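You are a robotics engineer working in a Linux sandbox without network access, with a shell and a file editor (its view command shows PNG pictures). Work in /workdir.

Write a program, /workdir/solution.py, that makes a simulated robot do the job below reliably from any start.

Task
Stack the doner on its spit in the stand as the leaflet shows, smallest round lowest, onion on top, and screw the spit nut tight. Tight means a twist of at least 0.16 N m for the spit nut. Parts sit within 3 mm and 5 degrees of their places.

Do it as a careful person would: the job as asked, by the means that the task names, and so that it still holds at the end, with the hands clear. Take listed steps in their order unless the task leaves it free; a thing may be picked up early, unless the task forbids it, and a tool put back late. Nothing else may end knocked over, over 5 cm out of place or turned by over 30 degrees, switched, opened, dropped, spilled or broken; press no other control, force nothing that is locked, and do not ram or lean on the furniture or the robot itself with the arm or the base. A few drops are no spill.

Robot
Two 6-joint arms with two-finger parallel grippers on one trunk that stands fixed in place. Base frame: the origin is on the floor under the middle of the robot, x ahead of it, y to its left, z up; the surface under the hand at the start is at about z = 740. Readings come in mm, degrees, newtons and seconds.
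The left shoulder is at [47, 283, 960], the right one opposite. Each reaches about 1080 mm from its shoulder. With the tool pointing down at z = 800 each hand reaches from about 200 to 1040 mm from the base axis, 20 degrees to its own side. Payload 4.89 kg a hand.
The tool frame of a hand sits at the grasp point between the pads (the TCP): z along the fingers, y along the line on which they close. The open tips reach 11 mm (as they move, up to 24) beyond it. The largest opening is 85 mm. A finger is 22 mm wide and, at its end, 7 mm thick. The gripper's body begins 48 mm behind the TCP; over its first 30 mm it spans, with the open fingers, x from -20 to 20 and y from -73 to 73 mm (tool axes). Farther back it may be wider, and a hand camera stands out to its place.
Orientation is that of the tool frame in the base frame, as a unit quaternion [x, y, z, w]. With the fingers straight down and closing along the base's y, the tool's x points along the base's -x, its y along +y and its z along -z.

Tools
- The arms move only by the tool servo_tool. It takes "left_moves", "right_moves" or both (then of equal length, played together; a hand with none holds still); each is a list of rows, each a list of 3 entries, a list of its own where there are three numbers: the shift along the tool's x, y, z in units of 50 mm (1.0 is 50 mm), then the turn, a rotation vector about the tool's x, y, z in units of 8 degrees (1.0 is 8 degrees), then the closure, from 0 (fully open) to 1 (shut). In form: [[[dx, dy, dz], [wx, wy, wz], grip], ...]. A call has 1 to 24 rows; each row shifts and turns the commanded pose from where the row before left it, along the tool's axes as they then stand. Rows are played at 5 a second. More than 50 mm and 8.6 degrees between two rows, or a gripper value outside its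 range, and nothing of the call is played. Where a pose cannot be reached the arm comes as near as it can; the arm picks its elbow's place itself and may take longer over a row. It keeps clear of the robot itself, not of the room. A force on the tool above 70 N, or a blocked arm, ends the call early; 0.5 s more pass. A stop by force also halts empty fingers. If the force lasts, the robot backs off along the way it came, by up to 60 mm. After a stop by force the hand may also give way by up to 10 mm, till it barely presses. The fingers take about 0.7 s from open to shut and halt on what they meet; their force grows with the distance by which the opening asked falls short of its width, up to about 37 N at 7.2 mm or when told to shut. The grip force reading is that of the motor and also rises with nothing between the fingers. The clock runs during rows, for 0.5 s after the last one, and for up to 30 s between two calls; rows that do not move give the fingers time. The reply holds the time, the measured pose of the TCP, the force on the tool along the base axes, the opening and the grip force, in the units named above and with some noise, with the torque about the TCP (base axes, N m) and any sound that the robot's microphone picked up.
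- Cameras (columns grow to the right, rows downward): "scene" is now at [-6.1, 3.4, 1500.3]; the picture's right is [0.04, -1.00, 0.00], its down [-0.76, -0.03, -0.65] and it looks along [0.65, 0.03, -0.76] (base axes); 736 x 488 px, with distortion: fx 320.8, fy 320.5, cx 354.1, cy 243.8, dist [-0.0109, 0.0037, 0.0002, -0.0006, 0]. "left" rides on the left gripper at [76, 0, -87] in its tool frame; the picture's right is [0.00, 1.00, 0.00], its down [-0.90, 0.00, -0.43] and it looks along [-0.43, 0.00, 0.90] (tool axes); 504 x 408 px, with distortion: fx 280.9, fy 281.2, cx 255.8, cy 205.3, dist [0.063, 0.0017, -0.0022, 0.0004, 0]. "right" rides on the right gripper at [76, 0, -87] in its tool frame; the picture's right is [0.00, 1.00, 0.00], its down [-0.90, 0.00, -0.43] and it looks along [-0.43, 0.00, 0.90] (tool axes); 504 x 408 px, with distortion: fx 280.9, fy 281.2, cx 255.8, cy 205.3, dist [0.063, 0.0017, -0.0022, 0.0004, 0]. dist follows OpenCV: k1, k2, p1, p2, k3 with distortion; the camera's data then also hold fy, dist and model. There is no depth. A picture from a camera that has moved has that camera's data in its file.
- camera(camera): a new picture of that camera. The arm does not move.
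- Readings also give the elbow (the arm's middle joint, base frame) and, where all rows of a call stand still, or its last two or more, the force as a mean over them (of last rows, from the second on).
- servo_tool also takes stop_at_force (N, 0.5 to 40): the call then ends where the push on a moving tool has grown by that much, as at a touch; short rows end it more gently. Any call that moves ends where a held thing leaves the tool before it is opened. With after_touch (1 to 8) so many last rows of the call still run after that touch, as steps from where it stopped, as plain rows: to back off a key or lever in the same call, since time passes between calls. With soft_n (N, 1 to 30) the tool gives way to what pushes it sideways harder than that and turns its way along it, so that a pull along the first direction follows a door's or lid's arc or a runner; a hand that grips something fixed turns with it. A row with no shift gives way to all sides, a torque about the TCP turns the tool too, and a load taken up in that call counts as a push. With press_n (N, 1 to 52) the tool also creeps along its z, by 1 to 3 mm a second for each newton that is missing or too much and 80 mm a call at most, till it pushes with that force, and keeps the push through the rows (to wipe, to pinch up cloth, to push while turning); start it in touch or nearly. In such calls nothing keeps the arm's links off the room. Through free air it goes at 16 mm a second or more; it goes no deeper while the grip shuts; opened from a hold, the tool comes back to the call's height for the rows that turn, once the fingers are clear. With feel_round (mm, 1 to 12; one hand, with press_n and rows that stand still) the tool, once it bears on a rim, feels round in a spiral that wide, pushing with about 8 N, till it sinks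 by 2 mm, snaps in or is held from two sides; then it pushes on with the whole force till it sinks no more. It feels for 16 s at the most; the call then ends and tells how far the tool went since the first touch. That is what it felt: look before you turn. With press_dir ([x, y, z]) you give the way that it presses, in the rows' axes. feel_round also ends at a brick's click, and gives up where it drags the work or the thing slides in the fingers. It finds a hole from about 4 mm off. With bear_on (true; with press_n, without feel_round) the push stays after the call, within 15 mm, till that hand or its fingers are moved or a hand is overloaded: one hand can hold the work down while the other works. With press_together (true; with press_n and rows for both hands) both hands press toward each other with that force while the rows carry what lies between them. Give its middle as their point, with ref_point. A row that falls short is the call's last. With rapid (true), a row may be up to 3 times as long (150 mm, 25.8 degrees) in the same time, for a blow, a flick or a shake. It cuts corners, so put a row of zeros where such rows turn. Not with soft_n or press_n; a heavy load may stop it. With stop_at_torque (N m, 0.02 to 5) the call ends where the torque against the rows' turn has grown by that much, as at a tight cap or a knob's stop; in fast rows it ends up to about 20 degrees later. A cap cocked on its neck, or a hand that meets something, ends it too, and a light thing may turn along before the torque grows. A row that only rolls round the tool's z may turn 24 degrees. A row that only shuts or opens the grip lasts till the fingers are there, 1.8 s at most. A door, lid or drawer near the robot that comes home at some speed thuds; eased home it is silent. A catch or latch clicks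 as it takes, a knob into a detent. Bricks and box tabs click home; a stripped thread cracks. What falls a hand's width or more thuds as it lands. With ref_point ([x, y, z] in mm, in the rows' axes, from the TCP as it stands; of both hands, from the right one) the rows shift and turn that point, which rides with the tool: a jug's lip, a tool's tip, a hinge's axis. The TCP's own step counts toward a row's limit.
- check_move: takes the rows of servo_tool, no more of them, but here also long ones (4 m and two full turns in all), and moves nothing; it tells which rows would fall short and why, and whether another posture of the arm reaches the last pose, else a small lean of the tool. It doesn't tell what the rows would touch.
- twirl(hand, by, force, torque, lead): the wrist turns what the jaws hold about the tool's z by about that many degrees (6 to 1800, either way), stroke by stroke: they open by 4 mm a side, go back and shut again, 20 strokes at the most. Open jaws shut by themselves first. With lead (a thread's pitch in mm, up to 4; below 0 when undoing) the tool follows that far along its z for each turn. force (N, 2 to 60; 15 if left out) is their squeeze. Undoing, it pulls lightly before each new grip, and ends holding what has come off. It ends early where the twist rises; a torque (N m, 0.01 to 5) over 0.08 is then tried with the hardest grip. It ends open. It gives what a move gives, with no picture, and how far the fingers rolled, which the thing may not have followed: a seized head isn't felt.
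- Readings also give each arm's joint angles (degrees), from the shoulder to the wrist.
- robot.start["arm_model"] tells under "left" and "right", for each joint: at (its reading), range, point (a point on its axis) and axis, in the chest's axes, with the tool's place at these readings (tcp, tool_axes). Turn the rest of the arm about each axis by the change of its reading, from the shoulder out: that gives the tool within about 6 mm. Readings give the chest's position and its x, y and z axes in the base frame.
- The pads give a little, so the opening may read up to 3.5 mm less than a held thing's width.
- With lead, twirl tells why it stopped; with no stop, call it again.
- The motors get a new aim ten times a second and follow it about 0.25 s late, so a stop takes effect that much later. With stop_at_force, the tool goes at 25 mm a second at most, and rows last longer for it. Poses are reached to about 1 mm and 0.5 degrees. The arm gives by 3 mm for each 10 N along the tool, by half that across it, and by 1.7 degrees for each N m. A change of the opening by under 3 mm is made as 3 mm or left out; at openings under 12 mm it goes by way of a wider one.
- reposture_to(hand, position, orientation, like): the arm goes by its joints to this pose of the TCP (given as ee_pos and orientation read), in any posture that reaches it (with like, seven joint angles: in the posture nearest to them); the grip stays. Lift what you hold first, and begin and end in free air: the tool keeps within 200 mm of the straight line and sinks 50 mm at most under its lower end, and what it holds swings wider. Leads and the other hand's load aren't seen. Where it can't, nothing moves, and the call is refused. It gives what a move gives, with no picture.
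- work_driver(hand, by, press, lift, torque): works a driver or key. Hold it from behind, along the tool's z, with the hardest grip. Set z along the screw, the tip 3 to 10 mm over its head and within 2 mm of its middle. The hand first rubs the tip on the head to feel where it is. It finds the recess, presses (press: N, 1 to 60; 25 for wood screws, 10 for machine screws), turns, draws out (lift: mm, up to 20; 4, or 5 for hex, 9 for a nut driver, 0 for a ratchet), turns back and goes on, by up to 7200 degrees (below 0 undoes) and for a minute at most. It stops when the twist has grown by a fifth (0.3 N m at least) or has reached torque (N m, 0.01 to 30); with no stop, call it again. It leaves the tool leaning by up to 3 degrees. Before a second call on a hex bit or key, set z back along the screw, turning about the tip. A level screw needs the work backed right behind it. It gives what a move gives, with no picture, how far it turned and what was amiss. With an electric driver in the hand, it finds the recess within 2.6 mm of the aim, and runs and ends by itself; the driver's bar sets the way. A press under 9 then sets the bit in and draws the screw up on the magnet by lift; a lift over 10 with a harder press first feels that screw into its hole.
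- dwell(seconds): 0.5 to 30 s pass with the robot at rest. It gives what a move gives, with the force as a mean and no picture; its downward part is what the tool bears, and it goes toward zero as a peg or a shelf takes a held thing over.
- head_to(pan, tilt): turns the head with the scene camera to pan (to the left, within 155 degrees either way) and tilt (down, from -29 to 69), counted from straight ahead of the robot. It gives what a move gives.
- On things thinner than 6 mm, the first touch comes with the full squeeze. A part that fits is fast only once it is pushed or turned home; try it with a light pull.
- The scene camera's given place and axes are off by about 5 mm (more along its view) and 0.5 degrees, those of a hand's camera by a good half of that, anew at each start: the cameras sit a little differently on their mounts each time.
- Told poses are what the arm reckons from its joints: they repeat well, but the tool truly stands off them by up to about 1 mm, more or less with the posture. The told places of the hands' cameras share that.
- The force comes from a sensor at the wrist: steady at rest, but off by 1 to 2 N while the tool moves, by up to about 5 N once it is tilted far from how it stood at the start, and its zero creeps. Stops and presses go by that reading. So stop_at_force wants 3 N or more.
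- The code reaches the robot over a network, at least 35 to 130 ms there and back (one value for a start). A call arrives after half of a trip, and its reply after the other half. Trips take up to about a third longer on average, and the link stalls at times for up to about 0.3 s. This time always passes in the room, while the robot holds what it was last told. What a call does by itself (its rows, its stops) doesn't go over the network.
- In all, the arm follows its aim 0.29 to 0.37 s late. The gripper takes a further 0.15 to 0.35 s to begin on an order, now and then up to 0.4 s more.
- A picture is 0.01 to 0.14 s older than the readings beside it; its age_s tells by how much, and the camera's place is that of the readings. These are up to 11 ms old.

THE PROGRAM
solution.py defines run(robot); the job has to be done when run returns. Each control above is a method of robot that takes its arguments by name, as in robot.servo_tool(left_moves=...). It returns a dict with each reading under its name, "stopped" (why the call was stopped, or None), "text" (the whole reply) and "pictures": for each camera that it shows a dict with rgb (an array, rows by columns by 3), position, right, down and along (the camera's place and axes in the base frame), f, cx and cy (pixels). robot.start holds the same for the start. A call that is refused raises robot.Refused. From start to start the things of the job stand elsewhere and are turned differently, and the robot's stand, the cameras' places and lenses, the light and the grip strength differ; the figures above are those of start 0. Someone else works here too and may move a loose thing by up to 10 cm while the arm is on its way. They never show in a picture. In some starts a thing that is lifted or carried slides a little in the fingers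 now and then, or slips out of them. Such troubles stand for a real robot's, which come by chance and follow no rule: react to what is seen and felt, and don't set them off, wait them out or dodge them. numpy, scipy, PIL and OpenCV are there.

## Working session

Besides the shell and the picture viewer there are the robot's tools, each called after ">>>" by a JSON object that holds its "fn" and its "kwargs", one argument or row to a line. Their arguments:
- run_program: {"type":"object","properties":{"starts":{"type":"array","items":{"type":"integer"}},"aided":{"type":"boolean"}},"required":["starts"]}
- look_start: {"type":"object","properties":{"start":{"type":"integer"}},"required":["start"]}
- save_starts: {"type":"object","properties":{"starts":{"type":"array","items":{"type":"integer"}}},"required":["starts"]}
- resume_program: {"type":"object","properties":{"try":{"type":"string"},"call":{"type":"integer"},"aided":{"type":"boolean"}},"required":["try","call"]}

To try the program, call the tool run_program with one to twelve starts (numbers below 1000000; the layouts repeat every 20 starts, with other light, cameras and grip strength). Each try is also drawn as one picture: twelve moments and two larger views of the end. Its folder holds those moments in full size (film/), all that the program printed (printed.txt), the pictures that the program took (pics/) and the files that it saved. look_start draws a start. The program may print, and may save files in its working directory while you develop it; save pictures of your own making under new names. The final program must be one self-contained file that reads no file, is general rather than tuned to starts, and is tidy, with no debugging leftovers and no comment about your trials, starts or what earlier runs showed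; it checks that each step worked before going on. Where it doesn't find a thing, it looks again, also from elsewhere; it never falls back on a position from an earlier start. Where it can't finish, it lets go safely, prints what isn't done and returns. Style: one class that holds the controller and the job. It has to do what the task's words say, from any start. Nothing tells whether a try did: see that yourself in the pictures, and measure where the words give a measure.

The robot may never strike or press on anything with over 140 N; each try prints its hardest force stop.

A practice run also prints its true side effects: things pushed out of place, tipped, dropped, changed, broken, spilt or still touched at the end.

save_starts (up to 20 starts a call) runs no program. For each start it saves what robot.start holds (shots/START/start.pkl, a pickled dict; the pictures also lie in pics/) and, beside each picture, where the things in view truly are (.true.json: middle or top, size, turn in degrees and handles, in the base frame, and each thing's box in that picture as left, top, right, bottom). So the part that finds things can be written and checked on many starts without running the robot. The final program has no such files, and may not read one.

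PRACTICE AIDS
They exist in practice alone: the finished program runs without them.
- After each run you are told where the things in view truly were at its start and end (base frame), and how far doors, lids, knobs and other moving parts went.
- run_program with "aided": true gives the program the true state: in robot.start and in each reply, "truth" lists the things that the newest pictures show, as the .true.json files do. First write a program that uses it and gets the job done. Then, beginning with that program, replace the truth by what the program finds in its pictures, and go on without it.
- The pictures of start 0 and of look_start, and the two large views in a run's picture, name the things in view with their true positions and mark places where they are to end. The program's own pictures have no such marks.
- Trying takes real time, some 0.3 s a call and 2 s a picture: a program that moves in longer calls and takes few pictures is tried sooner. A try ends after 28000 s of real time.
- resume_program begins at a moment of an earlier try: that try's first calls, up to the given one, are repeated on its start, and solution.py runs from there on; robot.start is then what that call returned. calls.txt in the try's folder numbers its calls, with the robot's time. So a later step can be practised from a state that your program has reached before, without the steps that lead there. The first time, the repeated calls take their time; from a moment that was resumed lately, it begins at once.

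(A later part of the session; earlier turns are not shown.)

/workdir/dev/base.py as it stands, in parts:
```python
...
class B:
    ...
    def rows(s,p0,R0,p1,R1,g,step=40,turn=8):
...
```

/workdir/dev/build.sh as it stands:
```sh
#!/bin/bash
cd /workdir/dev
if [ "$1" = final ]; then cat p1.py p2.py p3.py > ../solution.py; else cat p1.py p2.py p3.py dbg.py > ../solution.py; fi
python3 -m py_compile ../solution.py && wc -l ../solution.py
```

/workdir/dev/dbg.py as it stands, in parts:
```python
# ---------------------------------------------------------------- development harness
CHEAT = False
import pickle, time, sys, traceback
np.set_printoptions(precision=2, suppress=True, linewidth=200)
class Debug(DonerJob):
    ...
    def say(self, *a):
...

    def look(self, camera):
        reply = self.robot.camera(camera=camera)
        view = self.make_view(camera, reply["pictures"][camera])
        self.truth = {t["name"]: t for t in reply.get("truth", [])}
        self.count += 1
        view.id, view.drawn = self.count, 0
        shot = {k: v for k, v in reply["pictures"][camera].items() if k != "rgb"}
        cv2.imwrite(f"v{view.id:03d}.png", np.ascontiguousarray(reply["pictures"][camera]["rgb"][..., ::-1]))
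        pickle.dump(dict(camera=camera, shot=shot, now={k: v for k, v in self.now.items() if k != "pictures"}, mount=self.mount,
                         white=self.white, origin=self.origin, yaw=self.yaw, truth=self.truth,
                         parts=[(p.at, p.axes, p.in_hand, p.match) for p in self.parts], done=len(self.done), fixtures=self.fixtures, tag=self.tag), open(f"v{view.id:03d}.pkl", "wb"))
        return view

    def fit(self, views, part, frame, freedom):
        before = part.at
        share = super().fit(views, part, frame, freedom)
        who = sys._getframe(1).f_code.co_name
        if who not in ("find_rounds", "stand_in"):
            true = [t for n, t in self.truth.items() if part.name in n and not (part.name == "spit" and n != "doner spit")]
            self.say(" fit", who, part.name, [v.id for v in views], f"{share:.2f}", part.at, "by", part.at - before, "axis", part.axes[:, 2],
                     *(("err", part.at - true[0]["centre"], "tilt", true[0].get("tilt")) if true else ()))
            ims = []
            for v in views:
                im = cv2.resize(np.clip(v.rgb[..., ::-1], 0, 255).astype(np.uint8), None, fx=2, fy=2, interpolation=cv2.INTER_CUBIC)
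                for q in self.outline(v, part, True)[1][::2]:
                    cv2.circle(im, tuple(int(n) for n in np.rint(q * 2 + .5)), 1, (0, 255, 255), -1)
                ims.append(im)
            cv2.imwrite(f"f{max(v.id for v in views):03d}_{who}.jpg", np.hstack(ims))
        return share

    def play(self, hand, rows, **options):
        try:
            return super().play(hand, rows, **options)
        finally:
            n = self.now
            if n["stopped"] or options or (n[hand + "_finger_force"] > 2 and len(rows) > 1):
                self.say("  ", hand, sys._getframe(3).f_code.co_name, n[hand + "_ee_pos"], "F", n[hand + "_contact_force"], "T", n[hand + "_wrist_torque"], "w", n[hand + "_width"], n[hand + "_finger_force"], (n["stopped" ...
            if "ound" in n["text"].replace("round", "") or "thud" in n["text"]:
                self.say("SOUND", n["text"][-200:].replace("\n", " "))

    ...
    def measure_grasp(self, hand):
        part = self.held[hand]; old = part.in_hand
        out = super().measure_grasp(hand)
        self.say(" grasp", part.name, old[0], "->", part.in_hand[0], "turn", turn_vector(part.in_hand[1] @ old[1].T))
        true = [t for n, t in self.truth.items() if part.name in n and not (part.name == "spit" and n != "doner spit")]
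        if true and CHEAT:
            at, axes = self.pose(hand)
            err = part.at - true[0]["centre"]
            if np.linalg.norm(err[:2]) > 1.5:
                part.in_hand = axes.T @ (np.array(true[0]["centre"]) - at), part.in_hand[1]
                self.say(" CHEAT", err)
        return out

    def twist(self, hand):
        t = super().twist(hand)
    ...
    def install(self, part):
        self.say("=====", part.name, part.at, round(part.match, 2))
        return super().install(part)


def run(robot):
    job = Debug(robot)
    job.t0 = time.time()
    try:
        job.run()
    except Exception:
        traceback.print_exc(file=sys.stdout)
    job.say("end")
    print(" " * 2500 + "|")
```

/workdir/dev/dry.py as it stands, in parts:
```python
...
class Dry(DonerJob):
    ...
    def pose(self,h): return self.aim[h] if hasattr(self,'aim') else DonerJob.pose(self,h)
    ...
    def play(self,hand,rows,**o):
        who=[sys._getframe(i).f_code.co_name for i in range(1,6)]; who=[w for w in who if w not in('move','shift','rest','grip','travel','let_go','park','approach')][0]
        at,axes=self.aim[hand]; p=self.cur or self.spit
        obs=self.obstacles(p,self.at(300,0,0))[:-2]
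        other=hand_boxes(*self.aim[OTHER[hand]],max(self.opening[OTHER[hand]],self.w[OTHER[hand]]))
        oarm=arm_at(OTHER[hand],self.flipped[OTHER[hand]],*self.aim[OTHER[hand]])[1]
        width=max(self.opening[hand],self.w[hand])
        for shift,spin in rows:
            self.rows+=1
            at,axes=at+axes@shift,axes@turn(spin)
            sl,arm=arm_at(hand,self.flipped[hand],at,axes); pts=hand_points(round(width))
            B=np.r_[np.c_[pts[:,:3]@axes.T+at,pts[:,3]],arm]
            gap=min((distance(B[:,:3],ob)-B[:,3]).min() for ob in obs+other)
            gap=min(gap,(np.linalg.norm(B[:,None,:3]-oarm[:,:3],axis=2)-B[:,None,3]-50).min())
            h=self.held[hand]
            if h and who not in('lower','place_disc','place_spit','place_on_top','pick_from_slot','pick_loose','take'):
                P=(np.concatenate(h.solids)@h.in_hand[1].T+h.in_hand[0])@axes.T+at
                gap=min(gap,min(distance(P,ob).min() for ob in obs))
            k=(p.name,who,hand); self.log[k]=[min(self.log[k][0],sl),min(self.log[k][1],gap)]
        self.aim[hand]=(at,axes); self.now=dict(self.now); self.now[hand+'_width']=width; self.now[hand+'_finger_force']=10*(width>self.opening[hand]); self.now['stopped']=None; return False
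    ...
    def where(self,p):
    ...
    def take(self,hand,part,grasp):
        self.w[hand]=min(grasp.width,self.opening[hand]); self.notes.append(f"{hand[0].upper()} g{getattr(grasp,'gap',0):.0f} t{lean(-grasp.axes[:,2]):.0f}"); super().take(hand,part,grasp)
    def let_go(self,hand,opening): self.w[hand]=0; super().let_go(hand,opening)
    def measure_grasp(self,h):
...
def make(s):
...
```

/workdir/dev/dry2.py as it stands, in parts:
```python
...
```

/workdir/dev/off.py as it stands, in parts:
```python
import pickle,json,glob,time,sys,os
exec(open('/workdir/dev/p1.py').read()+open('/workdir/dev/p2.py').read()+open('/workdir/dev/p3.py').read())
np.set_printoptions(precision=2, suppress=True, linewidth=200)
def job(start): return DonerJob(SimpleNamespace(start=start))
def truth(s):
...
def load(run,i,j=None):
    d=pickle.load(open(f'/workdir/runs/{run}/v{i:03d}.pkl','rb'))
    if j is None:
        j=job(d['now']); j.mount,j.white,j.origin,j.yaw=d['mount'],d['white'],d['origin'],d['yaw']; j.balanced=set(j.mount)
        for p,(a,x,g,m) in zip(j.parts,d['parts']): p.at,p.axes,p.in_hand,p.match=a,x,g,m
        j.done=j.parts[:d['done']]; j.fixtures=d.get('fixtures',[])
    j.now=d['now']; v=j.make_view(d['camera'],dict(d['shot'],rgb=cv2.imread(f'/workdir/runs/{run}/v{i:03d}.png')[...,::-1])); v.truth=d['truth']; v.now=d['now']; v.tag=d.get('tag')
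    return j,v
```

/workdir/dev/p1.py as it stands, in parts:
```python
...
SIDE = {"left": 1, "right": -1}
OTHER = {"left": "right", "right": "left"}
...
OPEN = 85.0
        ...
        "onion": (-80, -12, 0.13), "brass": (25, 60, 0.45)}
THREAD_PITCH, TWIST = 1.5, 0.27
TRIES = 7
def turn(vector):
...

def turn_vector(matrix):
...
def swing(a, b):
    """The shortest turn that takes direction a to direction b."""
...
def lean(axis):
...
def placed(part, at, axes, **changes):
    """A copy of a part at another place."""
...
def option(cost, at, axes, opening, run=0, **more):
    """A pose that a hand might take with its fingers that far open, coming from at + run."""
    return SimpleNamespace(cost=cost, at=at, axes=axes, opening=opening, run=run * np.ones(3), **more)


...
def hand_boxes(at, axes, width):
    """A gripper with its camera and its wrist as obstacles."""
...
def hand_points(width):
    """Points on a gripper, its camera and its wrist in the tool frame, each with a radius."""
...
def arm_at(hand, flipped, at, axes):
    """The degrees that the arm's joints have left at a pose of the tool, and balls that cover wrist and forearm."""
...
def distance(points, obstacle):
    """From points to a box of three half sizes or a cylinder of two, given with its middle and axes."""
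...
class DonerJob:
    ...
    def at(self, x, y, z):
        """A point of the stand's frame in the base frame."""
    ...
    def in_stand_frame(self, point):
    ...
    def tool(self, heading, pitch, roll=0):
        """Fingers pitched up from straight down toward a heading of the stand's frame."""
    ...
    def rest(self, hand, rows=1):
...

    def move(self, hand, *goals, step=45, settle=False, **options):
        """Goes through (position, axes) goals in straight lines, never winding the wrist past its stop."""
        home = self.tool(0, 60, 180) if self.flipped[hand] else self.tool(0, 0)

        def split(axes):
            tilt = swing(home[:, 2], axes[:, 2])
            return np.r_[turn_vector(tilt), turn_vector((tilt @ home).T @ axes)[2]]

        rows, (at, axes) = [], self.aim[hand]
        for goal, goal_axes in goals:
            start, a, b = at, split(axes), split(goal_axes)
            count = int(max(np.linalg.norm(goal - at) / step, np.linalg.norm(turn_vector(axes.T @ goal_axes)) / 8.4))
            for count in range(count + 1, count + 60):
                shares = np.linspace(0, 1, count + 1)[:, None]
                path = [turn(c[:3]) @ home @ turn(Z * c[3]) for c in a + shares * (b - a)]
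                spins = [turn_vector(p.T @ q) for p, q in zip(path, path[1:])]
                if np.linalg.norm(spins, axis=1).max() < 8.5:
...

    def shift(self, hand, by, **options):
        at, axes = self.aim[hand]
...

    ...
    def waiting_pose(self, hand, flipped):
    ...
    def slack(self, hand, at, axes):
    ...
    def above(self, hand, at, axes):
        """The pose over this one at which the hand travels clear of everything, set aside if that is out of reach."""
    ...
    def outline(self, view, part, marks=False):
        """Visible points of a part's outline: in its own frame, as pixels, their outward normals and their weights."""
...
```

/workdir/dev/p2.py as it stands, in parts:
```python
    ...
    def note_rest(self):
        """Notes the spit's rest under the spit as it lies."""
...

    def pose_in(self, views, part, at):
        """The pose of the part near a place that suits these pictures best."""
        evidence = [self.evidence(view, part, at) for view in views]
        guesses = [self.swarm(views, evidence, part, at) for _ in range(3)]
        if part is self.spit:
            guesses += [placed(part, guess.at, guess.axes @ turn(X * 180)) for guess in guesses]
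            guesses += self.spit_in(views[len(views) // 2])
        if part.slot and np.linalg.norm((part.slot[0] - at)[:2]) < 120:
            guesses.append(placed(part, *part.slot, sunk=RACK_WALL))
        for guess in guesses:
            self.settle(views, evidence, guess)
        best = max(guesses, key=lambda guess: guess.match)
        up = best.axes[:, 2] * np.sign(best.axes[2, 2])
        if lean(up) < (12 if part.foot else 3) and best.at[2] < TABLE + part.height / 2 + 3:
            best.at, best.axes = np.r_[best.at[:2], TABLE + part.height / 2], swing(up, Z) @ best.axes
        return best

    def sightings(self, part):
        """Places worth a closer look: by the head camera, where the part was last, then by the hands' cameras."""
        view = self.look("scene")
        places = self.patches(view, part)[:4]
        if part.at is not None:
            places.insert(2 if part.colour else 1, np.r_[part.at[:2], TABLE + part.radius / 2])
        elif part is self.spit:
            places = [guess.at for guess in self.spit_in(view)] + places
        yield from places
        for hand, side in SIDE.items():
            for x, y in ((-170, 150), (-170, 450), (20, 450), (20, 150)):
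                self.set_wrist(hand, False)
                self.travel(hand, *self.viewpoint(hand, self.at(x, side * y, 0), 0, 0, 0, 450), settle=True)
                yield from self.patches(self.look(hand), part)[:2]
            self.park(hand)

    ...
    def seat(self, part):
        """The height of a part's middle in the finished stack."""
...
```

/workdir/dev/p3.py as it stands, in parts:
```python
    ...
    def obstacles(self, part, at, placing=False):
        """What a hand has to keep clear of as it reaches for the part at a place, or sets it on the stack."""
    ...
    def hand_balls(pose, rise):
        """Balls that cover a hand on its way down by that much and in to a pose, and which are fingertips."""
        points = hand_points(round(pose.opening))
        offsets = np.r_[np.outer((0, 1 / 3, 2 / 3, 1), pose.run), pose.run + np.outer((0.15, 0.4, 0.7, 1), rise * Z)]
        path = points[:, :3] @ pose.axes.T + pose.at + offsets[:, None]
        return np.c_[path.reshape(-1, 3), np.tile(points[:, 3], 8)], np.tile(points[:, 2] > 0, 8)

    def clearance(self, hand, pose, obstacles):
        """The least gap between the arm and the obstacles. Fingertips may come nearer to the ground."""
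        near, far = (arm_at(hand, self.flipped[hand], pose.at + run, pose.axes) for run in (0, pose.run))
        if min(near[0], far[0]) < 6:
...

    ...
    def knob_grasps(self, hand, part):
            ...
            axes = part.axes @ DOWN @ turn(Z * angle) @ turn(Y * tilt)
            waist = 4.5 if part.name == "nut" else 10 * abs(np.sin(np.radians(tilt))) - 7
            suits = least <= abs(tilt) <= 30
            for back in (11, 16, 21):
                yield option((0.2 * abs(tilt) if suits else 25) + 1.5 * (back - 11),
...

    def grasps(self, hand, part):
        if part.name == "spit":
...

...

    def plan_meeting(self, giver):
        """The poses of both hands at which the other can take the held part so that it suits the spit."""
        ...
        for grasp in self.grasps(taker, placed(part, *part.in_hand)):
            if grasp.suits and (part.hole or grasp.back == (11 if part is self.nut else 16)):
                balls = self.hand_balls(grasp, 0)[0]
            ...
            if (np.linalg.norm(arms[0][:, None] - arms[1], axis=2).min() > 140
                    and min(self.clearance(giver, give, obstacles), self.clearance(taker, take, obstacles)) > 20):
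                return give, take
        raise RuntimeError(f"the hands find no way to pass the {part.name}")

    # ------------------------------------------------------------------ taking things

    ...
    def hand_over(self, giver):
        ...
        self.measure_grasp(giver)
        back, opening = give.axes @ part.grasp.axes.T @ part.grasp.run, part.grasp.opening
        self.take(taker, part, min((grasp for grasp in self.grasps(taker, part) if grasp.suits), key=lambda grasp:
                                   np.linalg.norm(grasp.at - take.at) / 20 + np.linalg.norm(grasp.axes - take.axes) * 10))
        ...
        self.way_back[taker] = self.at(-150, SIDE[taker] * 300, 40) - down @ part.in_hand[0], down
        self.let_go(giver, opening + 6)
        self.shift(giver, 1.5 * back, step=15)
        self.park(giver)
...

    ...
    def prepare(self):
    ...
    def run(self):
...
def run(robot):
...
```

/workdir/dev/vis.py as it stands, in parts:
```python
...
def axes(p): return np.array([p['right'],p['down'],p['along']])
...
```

```bash
cd /workdir/dev && grep -n "onion" p3.bak13 | head; python3 - <<'EOF'
s=open('/workdir/dev/p1.py').read()
s=s.replace('''    """A pose that a hand might take with its fingers that far open, coming from at + run."""
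    return SimpleNamespace(cost=cost, at=at, axes=axes, opening=opening, run=run * np.ones(3), **more)''','''    """A pose that a hand might take with its fingers that far open, coming from at + run, to shut to a width."""
    return SimpleNamespace(cost=cost, at=at, axes=axes, opening=opening, run=run * np.ones(3), **{"width": opening, **more})''')
open('/workdir/dev/p1.py','w').write(s)
s=open('/workdir/dev/p3.py').read()
a=s.index("        points = hand_points(round(pose.opening))"); b=s.index("    def clearance(")
s=s[:a]+'''        offsets = np.r_[np.outer((0, 1 / 3, 2 / 3, 1), pose.run), pose.run + np.outer((0.15, 0.4, 0.7, 1), rise * Z)]
        stops = [(hand_points(round(pose.opening)), offset) for offset in offsets] + [(hand_points(round(pose.width)), 0)]
        points = np.concatenate([points for points, _ in stops])
        path = np.concatenate([points[:, :3] @ pose.axes.T + pose.at + offset for points, offset in stops])
        return np.c_[path, points[:, 3]], points[:, 2] > 0

'''+s[b:]
open('/workdir/dev/p3.py','w').write(s)
s=open('/workdir/dev/dry.py').read()
s=s.replace("k=(p.name,who,hand);","k=(p.name,who+str(ln),hand);").replace("        at,axes=self.aim[hand]; p=self.cur","        ln=[sys._getframe(i).f_lineno for i in range(1,6) if sys._getframe(i).f_code.co_name==who][0] if who=='hand_over' else ''\n        at,axes=self.aim[hand]; p=self.cur")
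open('/workdir/dev/dry.py','w').write(s)
EOF
OMP_NUM_THREADS=1 python3 dry2.py 2>&1 | grep -B1 "slack\|FAIL"; cat p1.py p2.py p3.py | grep -n "def hand_over" 
```

```text
44:        """The grasp of the onion or the nut that keeps the hand clearest, leaning only as far as it has to."""
219:        """Takes the onion or the nut with the right hand and sets it over the spit's tip."""
289:        if part is self.onion:
308:        for part in (self.onion, self.nut):
12 nut [-121. -251.   14.] t180 4s |n v5 R g19 t0 L g0 t90 h146 t0 +5
     ('nut', 'hand_over1136', 'right') slack 3 gap 23 
--
2 plate [-32. 131.  21.] t156 1s |p v5 L g19 t21 R g0 t90 h40 t90 +18
     ('plate', 'hand_over1128', 'right') slack -10 gap 31
     ('plate', 'hand_over1138', 'right') slack -8 gap 23 
--
2 medium chicken [ -8. 455.  13.] t177 1s |m v5 L g27 t42 R g0 t90 h30 t90 +8
     ('medium chicken round', 'hand_over1128', 'right') slack -9 gap 37
     ('medium chicken round', 'hand_over1138', 'right') slack -10 gap 22 
2 large lamb rou [115. 332.  11.] t180 1s |l v5 L g25 t45 R g0 t90 h30 t90 +8
     ('large lamb round', 'hand_over1128', 'right') slack -9 gap 40
     ('large lamb round', 'hand_over1138', 'right') slack -10 gap 22 
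1120:    def hand_over(self, giver):
```

```bash
cd /workdir/dev && python3 - <<'EOF'
s=open('/workdir/dev/p1.py').read()
a=s.index("    def move(self, hand"); b=s.index("    def shift(")
s=s[:a]+'''    def path(self, hand, start, goal, step=45):
        """The straight line between two (position, axes) poses in rows, never winding the wrist past its stop."""
        home = self.tool(0, 60, 180) if self.flipped[hand] else self.tool(0, 0)

        def split(at, axes):
            tilt = swing(home[:, 2], axes[:, 2])
            return np.r_[at, turn_vector(tilt), turn_vector((tilt @ home).T @ axes)[2]]

        least = int(max(np.linalg.norm(goal[0] - start[0]) / step, np.linalg.norm(turn_vector(start[1].T @ goal[1])) / 8.4))
        for count in range(least + 2, least + 60):
            poses = [(c[:3], turn(c[3:6]) @ home @ turn(Z * c[6])) for c in np.linspace(split(*start), split(*goal), count)]
            if all(np.linalg.norm(turn_vector(p[1].T @ q[1])) < 8.5 for p, q in zip(poses, poses[1:])):
                break
        return poses[1:]

    def passable(self, hand, start, goal):
        return all(self.slack(hand, *pose) > 4 for pose in self.path(hand, start, goal))

    def move(self, hand, *goals, step=45, settle=False, **options):
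        """Goes through the goals. Tells whether a stop asked for in the options came."""
        poses = [self.aim[hand]]
        for goal in goals:
            poses += self.path(hand, poses[-1], goal, step)
        if settle:
            poses.append(poses[-1])
        stopped = self.play(hand, [((q[0] - p[0]) @ p[1], turn_vector(p[1].T @ q[1])) for p, q in zip(poses, poses[1:])], **options)
        if not options and (stopped or np.linalg.norm(self.pose(hand)[0] - poses[-1][0]) > 8):
            raise RuntimeError(f"the {hand} hand did not get to its goal: {self.now['stopped'] or 'out of reach'}")
        return stopped

'''+s[b:]
open('/workdir/dev/p1.py','w').write(s)
s=open('/workdir/dev/p3.py').read()
s=s.replace('''                    and min(self.clearance(giver, give, obstacles), self.clearance(taker, take, obstacles)) > 20):''','''                    and min(self.clearance(giver, give, obstacles), self.clearance(taker, take, obstacles)) > 20
                    and self.passable(taker, self.aim[taker], (take.at + take.run, take.axes))
                    and self.passable(taker, self.aim[taker], self.above(taker, take.at, take.axes))
                    and self.passable(giver, self.aim[giver], self.above(giver, give.at, give.axes))):''')
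open('/workdir/dev/p3.py','w').write(s)
EOF
OMP_NUM_THREADS=1 python3 dry2.py 2>&1 | grep -B1 "slack\|FAIL\|Error"
cat > dry3.py <<'EOF'
from dry import *
import dry2
def case(k):
    r=np.random.default_rng(k); s=int(r.integers(20)); j=make(s)
    with contextlib.redirect_stdout(io.StringIO()): j.prepare()
    j.spit.at,j.spit.axes=j.where(j.spit); j.note_rest()
    part=j.parts[[0,1,2,3,4,5,5,6,6,7,8,8,9,9][k%14]]
    for p in j.parts:
        if p is part: break
        p.at,p.axes,p.match=j.at(0,0,j.seat(p)),np.eye(3),1; j.done.append(p)
    home=j.in_stand_frame(j.where(part)[0])
    while True:
        xy=home[:2]+r.normal(0,(90,130))+(-40*(part is not j.spit),0)
        if part is j.spit: tilt=94
        elif part.hole: tilt=r.choice([0,180,0,90]) if part is not j.plate else 0
        else: tilt=r.choice([0,180,180,r.uniform(50,130)])
        axes=turn(Z*r.uniform(0,360))@turn(X*tilt)@turn(Z*r.uniform(0,360)*(part is not j.spit))
        P=np.concatenate(part.solids+[part.points])@axes.T; at=j.at(*xy,-P[:,2].min()+.2+(1 if part in j.rounds else 0))
        if -255<xy[0]<90 and abs(xy[1])<600 and min(distance(P+at,o).min() for o in j.obstacles(part,at)[:-2])>0.1: return s,part.name,at,axes,False
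def one(k): return f'#{k} '+dry2.one(case(k))
if __name__=='__main__':
    from multiprocessing import Pool
    R=Pool(2).map(one,range(int(sys.argv[1]),int(sys.argv[2])))
    import re
    B=[r for r in R if '\n' in r or 'FAIL' in r or 'UPSIDE' in r or re.search(r' g-',r) or re.search(r' v[0-2]',r)]
    print(len(R),len(B)); print('\n'.join(B))
EOF
OMP_NUM_THREADS=1 python3 dry3.py 0 210 2>&1 | cut -c1-170 | tail -90
```

```text
12 nut [-121. -251.   14.] t180 4s |n v5 R g19 t0 L g0 t90 h-30 t0 +5
     ('nut', 'hand_over1142', 'right') slack 3 gap 23 
210 35
#12 12 nut [-171. -193.   12.] t180 5s |n v5 R g10 t0 L g0 t90 h-30 t0 +5
     ('nut', 'hand_over1142', 'right') slack 3 gap 23 
#13 17 nut [-126. -267.   22.] t98 2s |n v5 R g12 t19 L g0 t55 h-60 t20 +5
     ('nut', 'take', 'left') slack 41 gap -7
     ('nut', 'hand_over1141', 'right') slack 37 gap -3
     ('nut', 'hand_over1142', 'right') slack 35 gap -4
     ('nut', 'clear_hands', 'right') slack -1 gap 57 
#16 10 small lamb rou [-37. 504.  11.] t0 3s |s v5 L g33 t45 FAIL the hands find no way to pass the small lamb round
#26 17 nut [-142. -260.   14.] t0 1s |n v5 R g26 t10 h60 t10 +5
     ('nut', 'clear_hands', 'right') slack -1 gap 57 
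#27 0 nut [-212. -128.   22.] t74 2s |n v5 R g27 t9 L g0 t35 h60 t10 +5
     ('nut', 'take', 'left') slack 48 gap -7
     ('nut', 'hand_over1141', 'right') slack 35 gap -4
     ('nut', 'hand_over1142', 'right') slack 35 gap -4 
#38 4 onion [ -90. -101.   13.] t180 2s |o v5 R g25 t10 L g0 t100 h-30 t0 +-4
     ('onion', 'hand_over1142', 'right') slack -1 gap 31
     ('onion', 'hand_over1143', 'right') slack 2 gap 70 
#40 11 nut [-144. -480.   12.] t180 5s |n v5 R g10 t0 L g0 t90 h-30 t0 +5
     ('nut', 'hand_over1142', 'right') slack 3 gap 23 
#43 10 plate [-144.  294.    2.] t0 3s |p v5 L g3 t45 FAIL the hands find no way to pass the plate
#52 19 onion [-199. -208.   13.] t180 2s |o v5 R g29 t10 L g0 t100 h-30 t0 +-4
     ('onion', 'hand_over1142', 'right') slack 2 gap 31 
#55 19 nut [-134. -186.   12.] t180 5s |n v5 R g10 t0 L g0 t90 h-30 t0 +5
     ('nut', 'hand_over1142', 'right') slack 3 gap 23 
#58 10 small lamb rou [-200.  264.   11.] t180 3s |s v5 L g33 t45 FAIL the hands find no way to pass the small lamb round
#62 8 medium chicken [-203.  308.   11.] t0 4s |m v4 L g31 t45 FAIL the hands find no way to pass the medium chicken round
#78 14 large lamb rou [ 59. 112.  68.] t90 2s |l v5 L g61 t36 R g0 t60 h30 t90 +8
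     ('large lamb round', 'hand_over1142', 'left') slack -1 gap 52 
#91 14 large lamb rou [ 82. 329.  68.] t90 1s |l v5 L g70 t24 R g0 t60 h30 t90 +8
     ('large lamb round', 'hand_over1142', 'left') slack -1 gap 52 
#92 8 large lamb rou [-200.  356.   11.] t180 4s |l v4 L g31 t45 FAIL the hands find no way to pass the large lamb round
#100 15 small lamb rou [-190.  350.   11.] t0 1s |s v5 L g33 t45 R g0 t90 h40 t90 +8
     ('small lamb round', 'hand_over1141', 'left') slack 35 gap -3
     ('small lamb round', 'hand_over1142', 'left') slack 35 gap -3 
#102 8 medium lamb ro [ -92. -464.   11.] t0 4s |m v5 R g32 t45 FAIL the hands find no way to pass the medium lamb round
#106 10 large lamb rou [-207.  393.   11.] t0 3s |l v5 L g31 t45 FAIL the hands find no way to pass the large lamb round
#108 0 onion [-219.  -22.   28.] t78 2s |o v5 R g17 t25 L g0 t45 h-120 t20 +-4
     ('onion', 'take', 'left') slack 39 gap -6
     ('onion', 'hand_over1141', 'right') slack 35 gap -4
     ('onion', 'hand_over1142', 'right') slack 35 gap 2 
#109 11 onion [  25. -108.   13.] t180 3s |o v5 R g14 t10 L g0 t100 h-30 t0 +-4
     ('onion', 'hand_over1142', 'right') slack 2 gap 31 
#110 11 nut [  32. -405.   12.] t180 6s |n v5 R g10 t0 L g0 t90 h150 t0 +5
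     ('nut', 'hand_over1142', 'right') slack 3 gap 23 
#119 8 large lamb rou [-200.  337.   11.] t0 4s |l v4 L g31 t45 FAIL the hands find no way to pass the large lamb round
#124 17 nut [-179. -181.   12.] t180 5s |n v5 R g10 t0 L g0 t90 h-60 t20 +5
     ('nut', 'hand_over1142', 'right') slack -1 gap 21
     ('nut', 'clear_hands', 'right') slack -1 gap 57 
#127 10 plate [-236.  244.    2.] t0 3s |p v5 L g3 t45 FAIL the hands find no way to pass the plate
#129 11 small chicken  [-225. -368.   11.] t180 4s |s v4 R g33 t45 FAIL the hands find no way to pass the small chicken round
#138 12 nut [-135. -317.   12.] t180 5s |n v5 R g10 t0 L g0 t90 h-30 t0 +5
     ('nut', 'hand_over1142', 'right') slack 3 gap 23 
#139 8 nut [-243. -468.   12.] t180 7s |n v5 R g10 t0
     ('nut', 'views_around', 'right') slack -2 gap -21 FAIL the hands find no way to pass the nut
#162 10 large lamb rou [-190.  260.   11.] t0 3s |l v5 L g31 t45 FAIL the hands find no way to pass the large lamb round
#163 8 large chicken  [  72. -433.   11.] t0 4s |l v5 R g29 t45 FAIL the hands find no way to pass the large chicken round
#164 11 onion [-104. -166.   29.] t58 1s |o v5 R g21 t38 h120 t20 +-4
     ('onion', 'lower', 'right') slack 30 gap -7 
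#173 16 medium chicken [-83. 478.  11.] t0 4s |m v5 L g31 t45 FAIL the hands find no way to pass the medium chicken round
#184 7 small lamb rou [-63. 510.  11.] t180 1s |s v5 L g33 t45 R g0 t90 h10 t90 +8
     ('small lamb round', 'hand_over1141', 'left') slack 40 gap -3
     ('small lamb round', 'hand_over1142', 'left') slack 40 gap -3 
#188 8 medium chicken [-189.  399.   11.] t0 4s |m v5 L g26 t45 FAIL the hands find no way to pass the medium chicken round
#206 10 onion [-238. -241.   29.] t76 1s |o v5 R g20 t47 h120 t30 +-4
     ('onion', 'lower', 'right') slack 37 gap -6 
#208 17 nut [-198. -528.   22.] t72 1s |n v5 R g17 t52 h60 t20 +5
     ('nut', 'clear_hands', 'right') slack -1 gap 57 
```

```bash
cd /workdir/dev && python3 - <<'EOF'
s=open('/workdir/dev/p3.py').read()
a=s.index("            for back in (11, 16, 21):"); b=s.index("    def grasps(")
s=s[:a]+'''            for short in (0, 5, 10):
                at = part.at + waist * part.axes[:, 2] - (back + short) * axes[:, 2]
                yield option((0.2 * abs(tilt) if suits else 25) + 1.5 * short, at, axes, part.width + 16, -70 * axes[:, 2],
                             width=part.width, squeeze=part.squeeze, suits=suits, leans=(-90, -45, 0, 45, 90), short=short)

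'''+s[b:]
s=s.replace('''            waist = 4.5 if part.name == "nut" else 10 * abs(np.sin(np.radians(tilt))) - 7
''','''            waist, back = (4.5, 11) if part.name == "nut" else (10 * abs(np.sin(np.radians(tilt))) - 7, 16)
''')
s=s.replace("if grasp.suits and (part.hole or grasp.back == (11 if part is self.nut else 16)):","if grasp.suits and (part.hole or not grasp.short):")
a=s.index("    def plan_meeting("); b=s.index("    # ------------------------------------------------------------------ taking things")
s=s[:a]+'''    def meetings(self, giver, point, grasps):
        """Pairs of poses, the easiest first, at which one hand holds the part at a point and the other takes it."""
        part, taker = self.held[giver], OTHER[giver]
        from_side, pairs = self.tool(-SIDE[taker] * 60, 80)[:, 2], []
        for roll, tilt in ((roll, tilt) for roll in range(-150, 151, 15) for tilt in part.grasp.leans):
            axes = self.tool(0, 0, roll) @ turn(Y * tilt)
            give = option(0, point - axes @ part.in_hand[0], axes, part.grasp.opening, 1.5 * axes @ part.grasp.axes.T @ part.grasp.run)
            slack = self.slack(giver, give.at, axes)
            for grasp in grasps if slack > 12 else ():
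                take = option(0, give.at + axes @ grasp.at, axes @ grasp.axes, grasp.opening, 2 * axes @ grasp.run)
                if take.axes[:, 2] @ from_side > 0.6:
                    ease = min(slack, self.slack(taker, take.at + take.run, take.axes), 30)
                    take.cost = grasp.cost - 0.6 * ease + 10 * SIDE[giver] * axes[1, 2] - 10 * take.axes[:, 2] @ from_side
                    pairs.append({giver: give, taker: take})
        return sorted(pairs, key=lambda pair: pair[taker].cost)

    def plan_meeting(self, giver):
        """The poses of both hands at which the other can take the held part so that it suits the spit."""
        part, taker = self.held[giver], OTHER[giver]
        body, grasps = hand_boxes(np.zeros(3), np.eye(3), self.now[giver + "_width"]), []
        for grasp in self.grasps(taker, placed(part, *part.in_hand)):
            if grasp.suits and (part.hole or not grasp.short):
                balls = self.hand_balls(grasp, 0)[0]
                grasp.cost -= min(min((distance(balls[:, :3], solid) - balls[:, 3]).min() for solid in body), 20)
                grasps.append(grasp)
        grasps, obstacles = sorted(grasps, key=lambda grasp: grasp.cost)[:24], self.obstacles(part, self.origin)

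        def possible(hand, pose):
            home = self.waiting_pose(hand, self.flipped[hand])
            return (self.clearance(hand, pose, obstacles) > 20
                    and self.passable(hand, self.aim[hand], (pose.at + pose.run, pose.axes))
                    and self.passable(hand, self.above(hand, pose.at + pose.run * (hand == giver), pose.axes), home))

        for most in (15, 150):
            for x, y, z in MEETINGS:
                for pair in self.meetings(giver, self.at(x, SIDE[giver] * y, z), grasps)[:most]:
                    a, b = (arm_at(hand, self.flipped[hand], pose.at, pose.axes)[1][:, :3] for hand, pose in pair.items())
                    if np.linalg.norm(a[:, None] - b, axis=2).min() > 140 and all(possible(*entry) for entry in pair.items()):
                        return pair[giver], pair[taker]
        raise RuntimeError(f"the hands find no way to pass the {part.name}")

'''+s[b:]
s=s.replace("        back, opening = give.axes @ part.grasp.axes.T @ part.grasp.run, part.grasp.opening\n","")
s=s.replace("self.let_go(giver, opening + 6)","self.let_go(giver, give.opening + 6)").replace("self.shift(giver, 1.5 * back, step=15)","self.shift(giver, give.run, step=15)")
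open('/workdir/dev/p3.py','w').write(s)
s=open('/workdir/dev/p1.py').read()
s=s.replace("THREAD_PITCH, TWIST","MEETINGS = ((-150, 0, 220), (-150, 0, 300), (-110, 130, 270), (-110, -130, 270), (-70, 0, 340), (-210, 0, 260))\nTHREAD_PITCH, TWIST")
open('/workdir/dev/p1.py','w').write(s)
s=open('/workdir/dev/dry.py').read()
s=s.replace("    def let_go(","    def plan_meeting(self,g):\n        a,b=super().plan_meeting(g); self.notes.append(str(self.in_stand_frame(a.at+a.axes@self.held[g].in_hand[0]).round())); return a,b\n    def let_go(")
open('/workdir/dev/dry.py','w').write(s)
EOF
OMP_NUM_THREADS=1 python3 dry3.py 0 210 2>&1 | grep -v clear_hands | cut -c1-170 | tail -70
```

```text
210 9
#13 17 nut [-126. -267.   22.] t98 2s |n v5 R g12 t19 [-150.    0.  220.] L g0 t55 h-60 t20 +5
     ('nut', 'take', 'left') slack 41 gap -7
     ('nut', 'hand_over1149', 'right') slack 37 gap -3
     ('nut', 'hand_over1150', 'right') slack 34 gap -4
#16 10 small lamb rou [-37. 504.  11.] t0 2s |s v5 L g33 t45 [-110.  130.  270.] R g0 t90 h40 t90 +8
     ('small lamb round', 'hand_over1149', 'left') slack 43 gap -3
     ('small lamb round', 'hand_over1150', 'left') slack 43 gap -3 
#26 17 nut [-142. -260.   14.] t0 1s |n v5 R g26 t10 h60 t10 +5
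#27 0 nut [-212. -128.   22.] t74 2s |n v5 R g27 t9 [-150.   -0.  220.] L g0 t35 h60 t10 +5
     ('nut', 'take', 'left') slack 49 gap -7
     ('nut', 'hand_over1149', 'right') slack 35 gap -4
     ('nut', 'hand_over1150', 'right') slack 35 gap -4 
#100 15 small lamb rou [-190.  350.   11.] t0 1s |s v5 L g33 t45 [-150.    0.  220.] R g0 t90 h40 t90 +8
     ('small lamb round', 'hand_over1149', 'left') slack 35 gap -3
     ('small lamb round', 'hand_over1150', 'left') slack 35 gap -3 
#124 17 nut [-179. -181.   12.] t180 5s |n v5 R g10 t0 [-110. -130.  270.] L g0 t90 h-60 t20 +5
#139 8 nut [-243. -468.   12.] t180 5s |n v5 R g10 t0 [-110. -130.  270.] L g0 t90 h-30 t0 +5
     ('nut', 'views_around', 'right') slack -2 gap -21 
#184 7 small lamb rou [-63. 510.  11.] t180 1s |s v5 L g33 t45 [-150.   -0.  220.] R g0 t90 h10 t90 +8
     ('small lamb round', 'hand_over1149', 'left') slack 40 gap -3
     ('small lamb round', 'hand_over1150', 'left') slack 40 gap -3 
#208 17 nut [-198. -528.   22.] t72 1s |n v5 R g17 t52 h60 t20 +5
```

```bash
cd /workdir/dev && python3 - <<'EOF'
s=open('dbg.py').read()
s=s.replace("CHEAT = False\n","DROP = {}\nSTOP_AFTER = None\n")
a=s.index("        true = [t for n, t in self.truth.items() if part.name in n and not (part.name == \"spit\" and n != \"doner spit\")]\n        if true and CHEAT"); b=s.index("        return out\n\n    def twist")
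s=s[:a]+s[b:]
s=s.replace('''if who not in ("find_rounds", "stand_in"):''','''if who not in ("find_rounds", "stand_in", "settle", "spit_in"):''')
s=s.replace('''    def play(self, hand, rows, **options):
        try:''','''    def pose_in(self, views, part, at):
        g = super().pose_in(views, part, at)
        true = [t for v in views for n, t in v.truth.items() if part.name in n and not (part.name == "spit" and n != "doner spit")]
        self.say(" POSE", part.name, [v.id for v in views], f"m{g.match:.2f}", self.in_stand_frame(g.at).round(), "lean", round(lean(g.axes[:, 2])),
                 *(("err", g.at - true[0]["centre"], "tilt", true[0].get("tilt")) if true else ()))
        ims = []
        for v in views:
            im = np.ascontiguousarray(np.clip(v.rgb[..., ::-1], 0, 255).astype(np.uint8))
            for q in self.outline(v, g, True)[1][::2]:
                cv2.circle(im, tuple(int(n) for n in np.rint(q)), 0, (0, 255, 255), -1)
            ims.append(im[84:324, 130:380])
        cv2.imwrite(f"f{max(v.id for v in views):03d}_pose.jpg", np.hstack(ims))
        return g

    def take(self, hand, part, grasp):
        self.say(" TAKE", hand, part.name, sys._getframe(1).f_code.co_name, "gap", round(getattr(grasp, "gap", 0)), "lean", round(lean(-grasp.axes[:, 2])), "w", round(grasp.width, 1), getattr(grasp, "suits", ""))
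        super().take(hand, part, grasp)
        self.say(" TOOK", self.now[hand + "_width"], self.now[hand + "_finger_force"])
        self.taken_at = self.aim[hand][0][2]

    def play(self, hand, rows, **options):
        part = self.held[hand]
        if part and self.drops.get(part.name):
            at, axes = self.aim[hand]
            for k, (shift, spin) in enumerate(rows):
                at, axes = at + axes @ shift, axes @ turn(spin)
                if at[2] > self.taken_at + self.drops[part.name]:
                    self.say("DROP", part.name, self.drops.pop(part.name))
                    self.play(hand, rows[:k + 1])
                    self.robot.servo_tool(**{hand + "_moves": [[[0, 0, 0], [0, 0, 0], max(0, 1 - (self.now[hand + "_width"] + 12) / OPEN)]] * 3})
                    self.rest(hand, 5)
        try:''')
s=s.replace('''        self.say("=====", part.name, part.at, round(part.match, 2))
        return super().install(part)''','''        self.say("=====", part.name, part.at, round(part.match, 2))
        if STOP_AFTER and len(self.done) >= STOP_AFTER:
            raise LookupError("stop")
        try:
            return super().install(part)
        except Exception as e:
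            self.say("TROUBLE", type(e).__name__, e, [f"{f.name}" for f in traceback.extract_tb(e.__traceback__)][1:5])
            raise''')
s=s.replace("        view.id, view.drawn = self.count, 0\n","        view.id, view.truth = self.count, self.truth\n")
s=s.replace("    job.t0 = time.time()\n","""    job.t0 = time.time()
    rng = np.random.default_rng(int(abs(sum(robot.start["left_ee_pos"])) * 10) + DROP.get("seed", 0))
    job.drops = {p.name: int(rng.uniform(*DROP.get("range", (30, 160)))) for p in job.parts if rng.uniform() < DROP.get(p.name.split()[-1], 0)}
""")
s=s.replace("parts=[(p.at, p.axes, p.in_hand, p.match) for p in self.parts],","parts=[(p.at, p.axes, p.in_hand, p.match) for p in self.parts], slots=[p.slot for p in self.parts],")
open('dbg.py','w').write(s)
s=open('off.py').read()
s=s.replace("        j.done=j.parts","        for p,sl in zip(j.parts,d.get('slots',[])): p.slot=sl\n        j.done=j.parts")
open('off.py','w').write(s)
EOF
cat > sum.sh <<'EOF'
#!/bin/bash
for d in /workdir/runs/$1_start*; do echo "== ${d##*/}: $(grep -a 'not done\|is stacked' $d/printed.txt | cut -c1-100) $(grep -a ' twist [-0-9]' $d/printed.txt | tail -1 | cut -c1-32)"; grep -a "TROUBLE\|MOVE FAILED\|nowhere\|giving up\|Error\|left the tool\|DROP" $d/printed.txt | cut -c1-${2:-170} | head -${3:-8}; done
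EOF
./build.sh
```

```text
1527 ../solution.py
```

>>> {"fn": "run_program", "kwargs": {
  "starts": [31,27,28,37],
  "aided": true
}}

```text
start 31: the program ran to its end; ended at 687 s after 375 calls; force stops 0; side effects: none; picture: runs/021_start31/film.png
truly, at the start (base frame, mm): doner spit middle [455.0, 52.0, 768.0], turned 92.0 degrees; spit plate middle [598.0, 249.0, 795.0], turned 2.0 degrees; small lamb round middle [594.0, 373.0, 789.0], turned 2.0 degrees; small chicken round middle [615.0, -258.0, 795.0], turned 2.0 degrees; medium lamb round middle [611.0, -134.0, 801.0], turned 2.0 degrees; medium chicken round middle [592.0, 435.0, 807.0], turned 2.0 degrees; large lamb round middle [596.0, 311.0, 813.0], turned 2.0 degrees; large chicken round middle [613.0, -196.0, 819.0], turned 2.0 degrees; cored onion half middle [603.0, -42.0, 753.0], turned -22.0 degrees; spit nut middle [639.0, -314.0, 754.0], turned -29.0 degrees
truly, at the end (base frame, mm): spit plate middle [634.0, 66.0, 806.0], turned -66.0 degrees; small lamb round middle [634.0, 66.0, 819.0], turned -105.0 degrees; small chicken round middle [634.0, 65.0, 841.0], turned -26.0 degrees; medium lamb round middle [633.0, 66.0, 863.0], turned -29.0 degrees; medium chicken round middle [634.0, 66.0, 885.0], turned -78.0 degrees; large lamb round middle [633.0, 66.0, 907.0], turned -64.0 degrees; large chicken round middle [633.0, 66.0, 929.0], turned -6.0 degrees; cored onion half middle [635.0, 66.0, 953.0], turned -9.0 degrees; spit nut middle [634.0, 67.0, 982.0], turned 179.0 degrees
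                                                                                                                                                                                                                                                                                                                                                                                                                                                                                                                                                                                                                                                                                                                                                                                                                                                                                                                                                                                                                                                                                                                                                                                                                                                                                                                                                                                                                                                                                                                                                                                                                                                                                                                                                                                                                                                                                                                                                                                                                                                                                                                                                                                                                                                                                                                                                                                                                                                                                                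                                                                                                  |

start 27: the program ran to its end; ended at 714 s after 381 calls; force stops 0; side effects: none; picture: runs/021_start27/film.png
truly, at the start (base frame, mm): doner spit middle [583.0, 55.0, 768.0], turned 93.0 degrees; spit plate middle [723.0, 255.0, 795.0], turned 3.0 degrees; small lamb round middle [717.0, 379.0, 789.0], turned 3.0 degrees; small chicken round middle [749.0, -252.0, 795.0], turned 3.0 degrees; medium lamb round middle [743.0, -128.0, 801.0], turned 3.0 degrees; medium chicken round middle [714.0, 441.0, 807.0], turned 3.0 degrees; large lamb round middle [720.0, 317.0, 813.0], turned 3.0 degrees; large chicken round middle [746.0, -190.0, 819.0], turned 3.0 degrees; cored onion half middle [548.0, -116.0, 753.0], turned -168.0 degrees; spit nut middle [764.0, -321.0, 754.0], turned -87.0 degrees
truly, at the end (base frame, mm): spit plate middle [762.0, 73.0, 806.0], turned -96.0 degrees; small lamb round middle [762.0, 73.0, 819.0], turned -104.0 degrees; small chicken round middle [762.0, 72.0, 841.0], turned -67.0 degrees; medium lamb round middle [763.0, 72.0, 863.0], turned -27.0 degrees; medium chicken round middle [763.0, 72.0, 885.0], turned -71.0 degrees; large lamb round middle [763.0, 73.0, 907.0], turned -64.0 degrees; large chicken round middle [764.0, 73.0, 929.0], turned -4.0 degrees; cored onion half middle [763.0, 72.0, 953.0], turned -30.0 degrees; spit nut middle [762.0, 73.0, 982.0], turned 147.0 degrees
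                                                                                                                                                                                                                                                                                                                                                                                                                                                                                                                                                                                                                                                                                                                                                                                                                                                                                                                                                                                                                                                                                                                                                                                                                                                                                                                                                                                                                                                                                                                                                                                                                                                                                                                                                                                                                                                                                                                                                                                                                                                                                                                                                                                                                                                                                                                                                                                                                                                                                                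                                                                                                  |

start 28: the program ran to its end; ended at 694 s after 380 calls; force stops 0; side effects: none; picture: runs/021_start28/film.png
truly, at the start (base frame, mm): doner spit middle [458.0, -23.0, 768.0], turned 91.0 degrees; spit plate middle [605.0, 171.0, 795.0], turned 1.0 degrees; small lamb round middle [604.0, 295.0, 789.0], turned 1.0 degrees; small chicken round middle [611.0, -337.0, 795.0], turned 1.0 degrees; medium lamb round middle [610.0, -213.0, 801.0], turned 1.0 degrees; medium chicken round middle [603.0, 357.0, 807.0], turned 1.0 degrees; large lamb round middle [605.0, 233.0, 813.0], turned 1.0 degrees; large chicken round middle [611.0, -275.0, 819.0], turned 1.0 degrees; cored onion half middle [780.0, -37.0, 753.0], turned -129.0 degrees; spit nut middle [452.0, -186.0, 754.0], turned -93.0 degrees
truly, at the end (base frame, mm): spit plate middle [638.0, -12.0, 806.0], turned -85.0 degrees; small lamb round middle [637.0, -12.0, 819.0], turned -89.0 degrees; small chicken round middle [637.0, -12.0, 841.0], turned -53.0 degrees; medium lamb round middle [637.0, -11.0, 863.0], turned -17.0 degrees; medium chicken round middle [638.0, -12.0, 885.0], turned -66.0 degrees; large lamb round middle [636.0, -12.0, 907.0], turned -62.0 degrees; large chicken round middle [637.0, -12.0, 929.0], turned -7.0 degrees; cored onion half middle [637.0, -13.0, 953.0], turned 2.0 degrees; spit nut middle [638.0, -12.0, 982.0], turned 81.0 degrees
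                                                                                                                                                                                                                                                                                                                                                                                                                                                                                                                                                                                                                                                                                                                                                                                                                                                                                                                                                                                                                                                                                                                                                                                                                                                                                                                                                                                                                                                                                                                                                                                                                                                                                                                                                                                                                                                                                                                                                                                                                                                                                                                                                                                                                                                                                                                                                                                                                                                                                                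                                                                                                  |

start 37: the program ran to its end; ended at 692 s after 377 calls; force stops 0; side effects: none; picture: runs/021_start37/film.png
truly, at the start (base frame, mm): doner spit middle [641.0, -67.0, 768.0], turned 95.0 degrees; spit plate middle [773.0, 138.0, 795.0], turned 5.0 degrees; small lamb round middle [762.0, 262.0, 789.0], turned 5.0 degrees; small chicken round middle [818.0, -368.0, 795.0], turned 5.0 degrees; medium lamb round middle [807.0, -244.0, 801.0], turned 5.0 degrees; medium chicken round middle [757.0, 324.0, 807.0], turned 5.0 degrees; large lamb round middle [768.0, 200.0, 813.0], turned 5.0 degrees; large chicken round middle [813.0, -306.0, 819.0], turned 5.0 degrees; cored onion half middle [731.0, -157.0, 753.0], turned -135.0 degrees; spit nut middle [623.0, -369.0, 754.0], turned 155.0 degrees
truly, at the end (base frame, mm): spit plate middle [819.0, -43.0, 806.0], turned -95.0 degrees; small lamb round middle [820.0, -43.0, 819.0], turned -103.0 degrees; small chicken round middle [819.0, -42.0, 841.0], turned -73.0 degrees; medium lamb round middle [820.0, -43.0, 863.0], turned -39.0 degrees; medium chicken round middle [820.0, -44.0, 885.0], turned -88.0 degrees; large lamb round middle [818.0, -42.0, 907.0], turned -62.0 degrees; large chicken round middle [818.0, -43.0, 929.0], turned -2.0 degrees; cored onion half middle [820.0, -43.0, 953.0], turned -102.0 degrees; spit nut middle [820.0, -42.0, 982.0], turned -45.0 degrees
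                                                                                                                                                                                                                                                                                                                                                                                                                                                                                                                                                                                                                                                                                                                                                                                                                                                                                                                                                                                                                                                                                                                                                                                                                                                                                                                                                                                                                                                                                                                                                                                                                                                                                                                                                                                                                                                                                                                                                                                                                                                                                                                                                                                                                                                                                                                                                                                                                                                                                                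                                                                                                  |
```

```bash
cd /workdir && dev/sum.sh 021; grep -a "POSE\|TAKE" runs/021_start28/printed.txt | cut -c1-170; grep -a -c "" runs/021_*/printed.txt
```

```text
== 021_start27: the doner is stacked and the nut is tight [ 692.5  1398]    twist 0.3 [-2.
== 021_start28: the doner is stacked and the nut is tight [ 676.8  1449]    twist 0.32 [-0
== 021_start31: the doner is stacked and the nut is tight [ 669.4  1429]    twist 0.27 [0.
== 021_start37: the doner is stacked and the nut is tight [ 675.5  1429]    twist 0.28 [-1
[  86.3   100]  POSE spit [20, 21, 22, 23, 24] m0.82 [-181.   -9.   27.] lean 90 err [-1.59 -0.54 -1.36] tilt 90
[ 100.5   112]  TAKE right spit pick_loose gap 28 lean 30 w 12 True
[ 144.4   164]  TAKE left plate pick_from_slot gap 0 lean 70 w 4 
[ 182.0   216]  TAKE left small lamb round pick_from_slot gap 0 lean 75 w 22 
[ 223.1   284]  TAKE right small chicken round pick_from_slot gap 0 lean 75 w 22 
[ 259.8   354]  TAKE right medium lamb round pick_from_slot gap 0 lean 65 w 22 
[ 298.1   444]  TAKE left medium chicken round pick_from_slot gap 0 lean 60 w 22 
[ 331.8   502]  TAKE left large lamb round pick_from_slot gap 0 lean 45 w 22 
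[ 368.5   587]  TAKE right large chicken round pick_from_slot gap 0 lean 45 w 22 
[ 429.9   679]  POSE onion [66, 67, 68, 69, 70] m0.92 [142. -25.  13.] lean 0 err [0.19 0.14 0.  ] tilt 0
[ 441.1   688]  TAKE right onion pick_loose gap 9 lean 20 w 54 True
[ 500.8   758]  POSE nut [77, 78, 79, 80, 81] m0.92 [-187. -171.   14.] lean 0 err [-0.1   0.12 -0.3 ] tilt 0
[ 510.8   766]  TAKE right nut pick_loose gap 29 lean 0 w 42 True
runs/021_start27/printed.txt:204
runs/021_start28/printed.txt:206
runs/021_start31/printed.txt:202
runs/021_start37/printed.txt:204
```

```bash
cd /workdir/dev && cp p1.py p1.bak21 && cp p2.py p2.bak21 && cp p3.py p3.bak21 && grep -a "fit " ../runs/021_start*/printed.txt | awk '{print}' | sed 's/.*start\([0-9]*\).printed.txt:/\1 /' | python3 -c "
import sys,re,collections
D=collections.defaultdict(list)
for l in sys.stdin:
    m=re.search(r'fit (\w+) (.*?) \[[\d, ]+\] ([\d.]+) .*?err \[(.*?)\]',l)
    if m:
        e=[float(x) for x in m.group(4).split()]
        D[(m.group(1),m.group(2).split()[-1])].append((float(m.group(3)),(e[0]**2+e[1]**2)**.5,abs(e[2])))
for k,v in D.items(): print(k,len(v),'share min %.2f'%min(x[0] for x in v),'xy max %.1f'%max(x[1] for x in v),'z max %.1f'%max(x[2] for x in v))
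"
```

```text
('pick_loose', 'spit') 4 share min 0.63 xy max 1.8 z max 1.5
('measure_grasp', 'spit') 4 share min 0.59 xy max 2.9 z max 1.6
('sits_on_stack', 'spit') 4 share min 0.93 xy max 2.1 z max 2.0
('pick_from_slot', 'plate') 4 share min 0.92 xy max 2.3 z max 0.0
('measure_grasp', 'plate') 4 share min 0.82 xy max 2.4 z max 1.3
('sits_on_stack', 'plate') 4 share min 0.78 xy max 0.9 z max 0.9
('pick_from_slot', 'round') 24 share min 0.95 xy max 2.3 z max 0.0
('measure_grasp', 'round') 24 share min 0.89 xy max 2.6 z max 1.4
('sits_on_stack', 'round') 24 share min 0.91 xy max 2.1 z max 1.9
('pick_loose', 'onion') 4 share min 0.89 xy max 0.9 z max 0.0
('measure_grasp', 'onion') 4 share min 0.85 xy max 1.0 z max 0.8
('sits_on_stack', 'onion') 4 share min 0.84 xy max 1.9 z max 1.1
('pick_loose', 'nut') 4 share min 0.89 xy max 1.3 z max 0.3
('measure_grasp', 'nut') 4 share min 0.84 xy max 1.6 z max 1.1
('sits_on_stack', 'nut') 8 share min 0.90 xy max 1.8 z max 0.7
```

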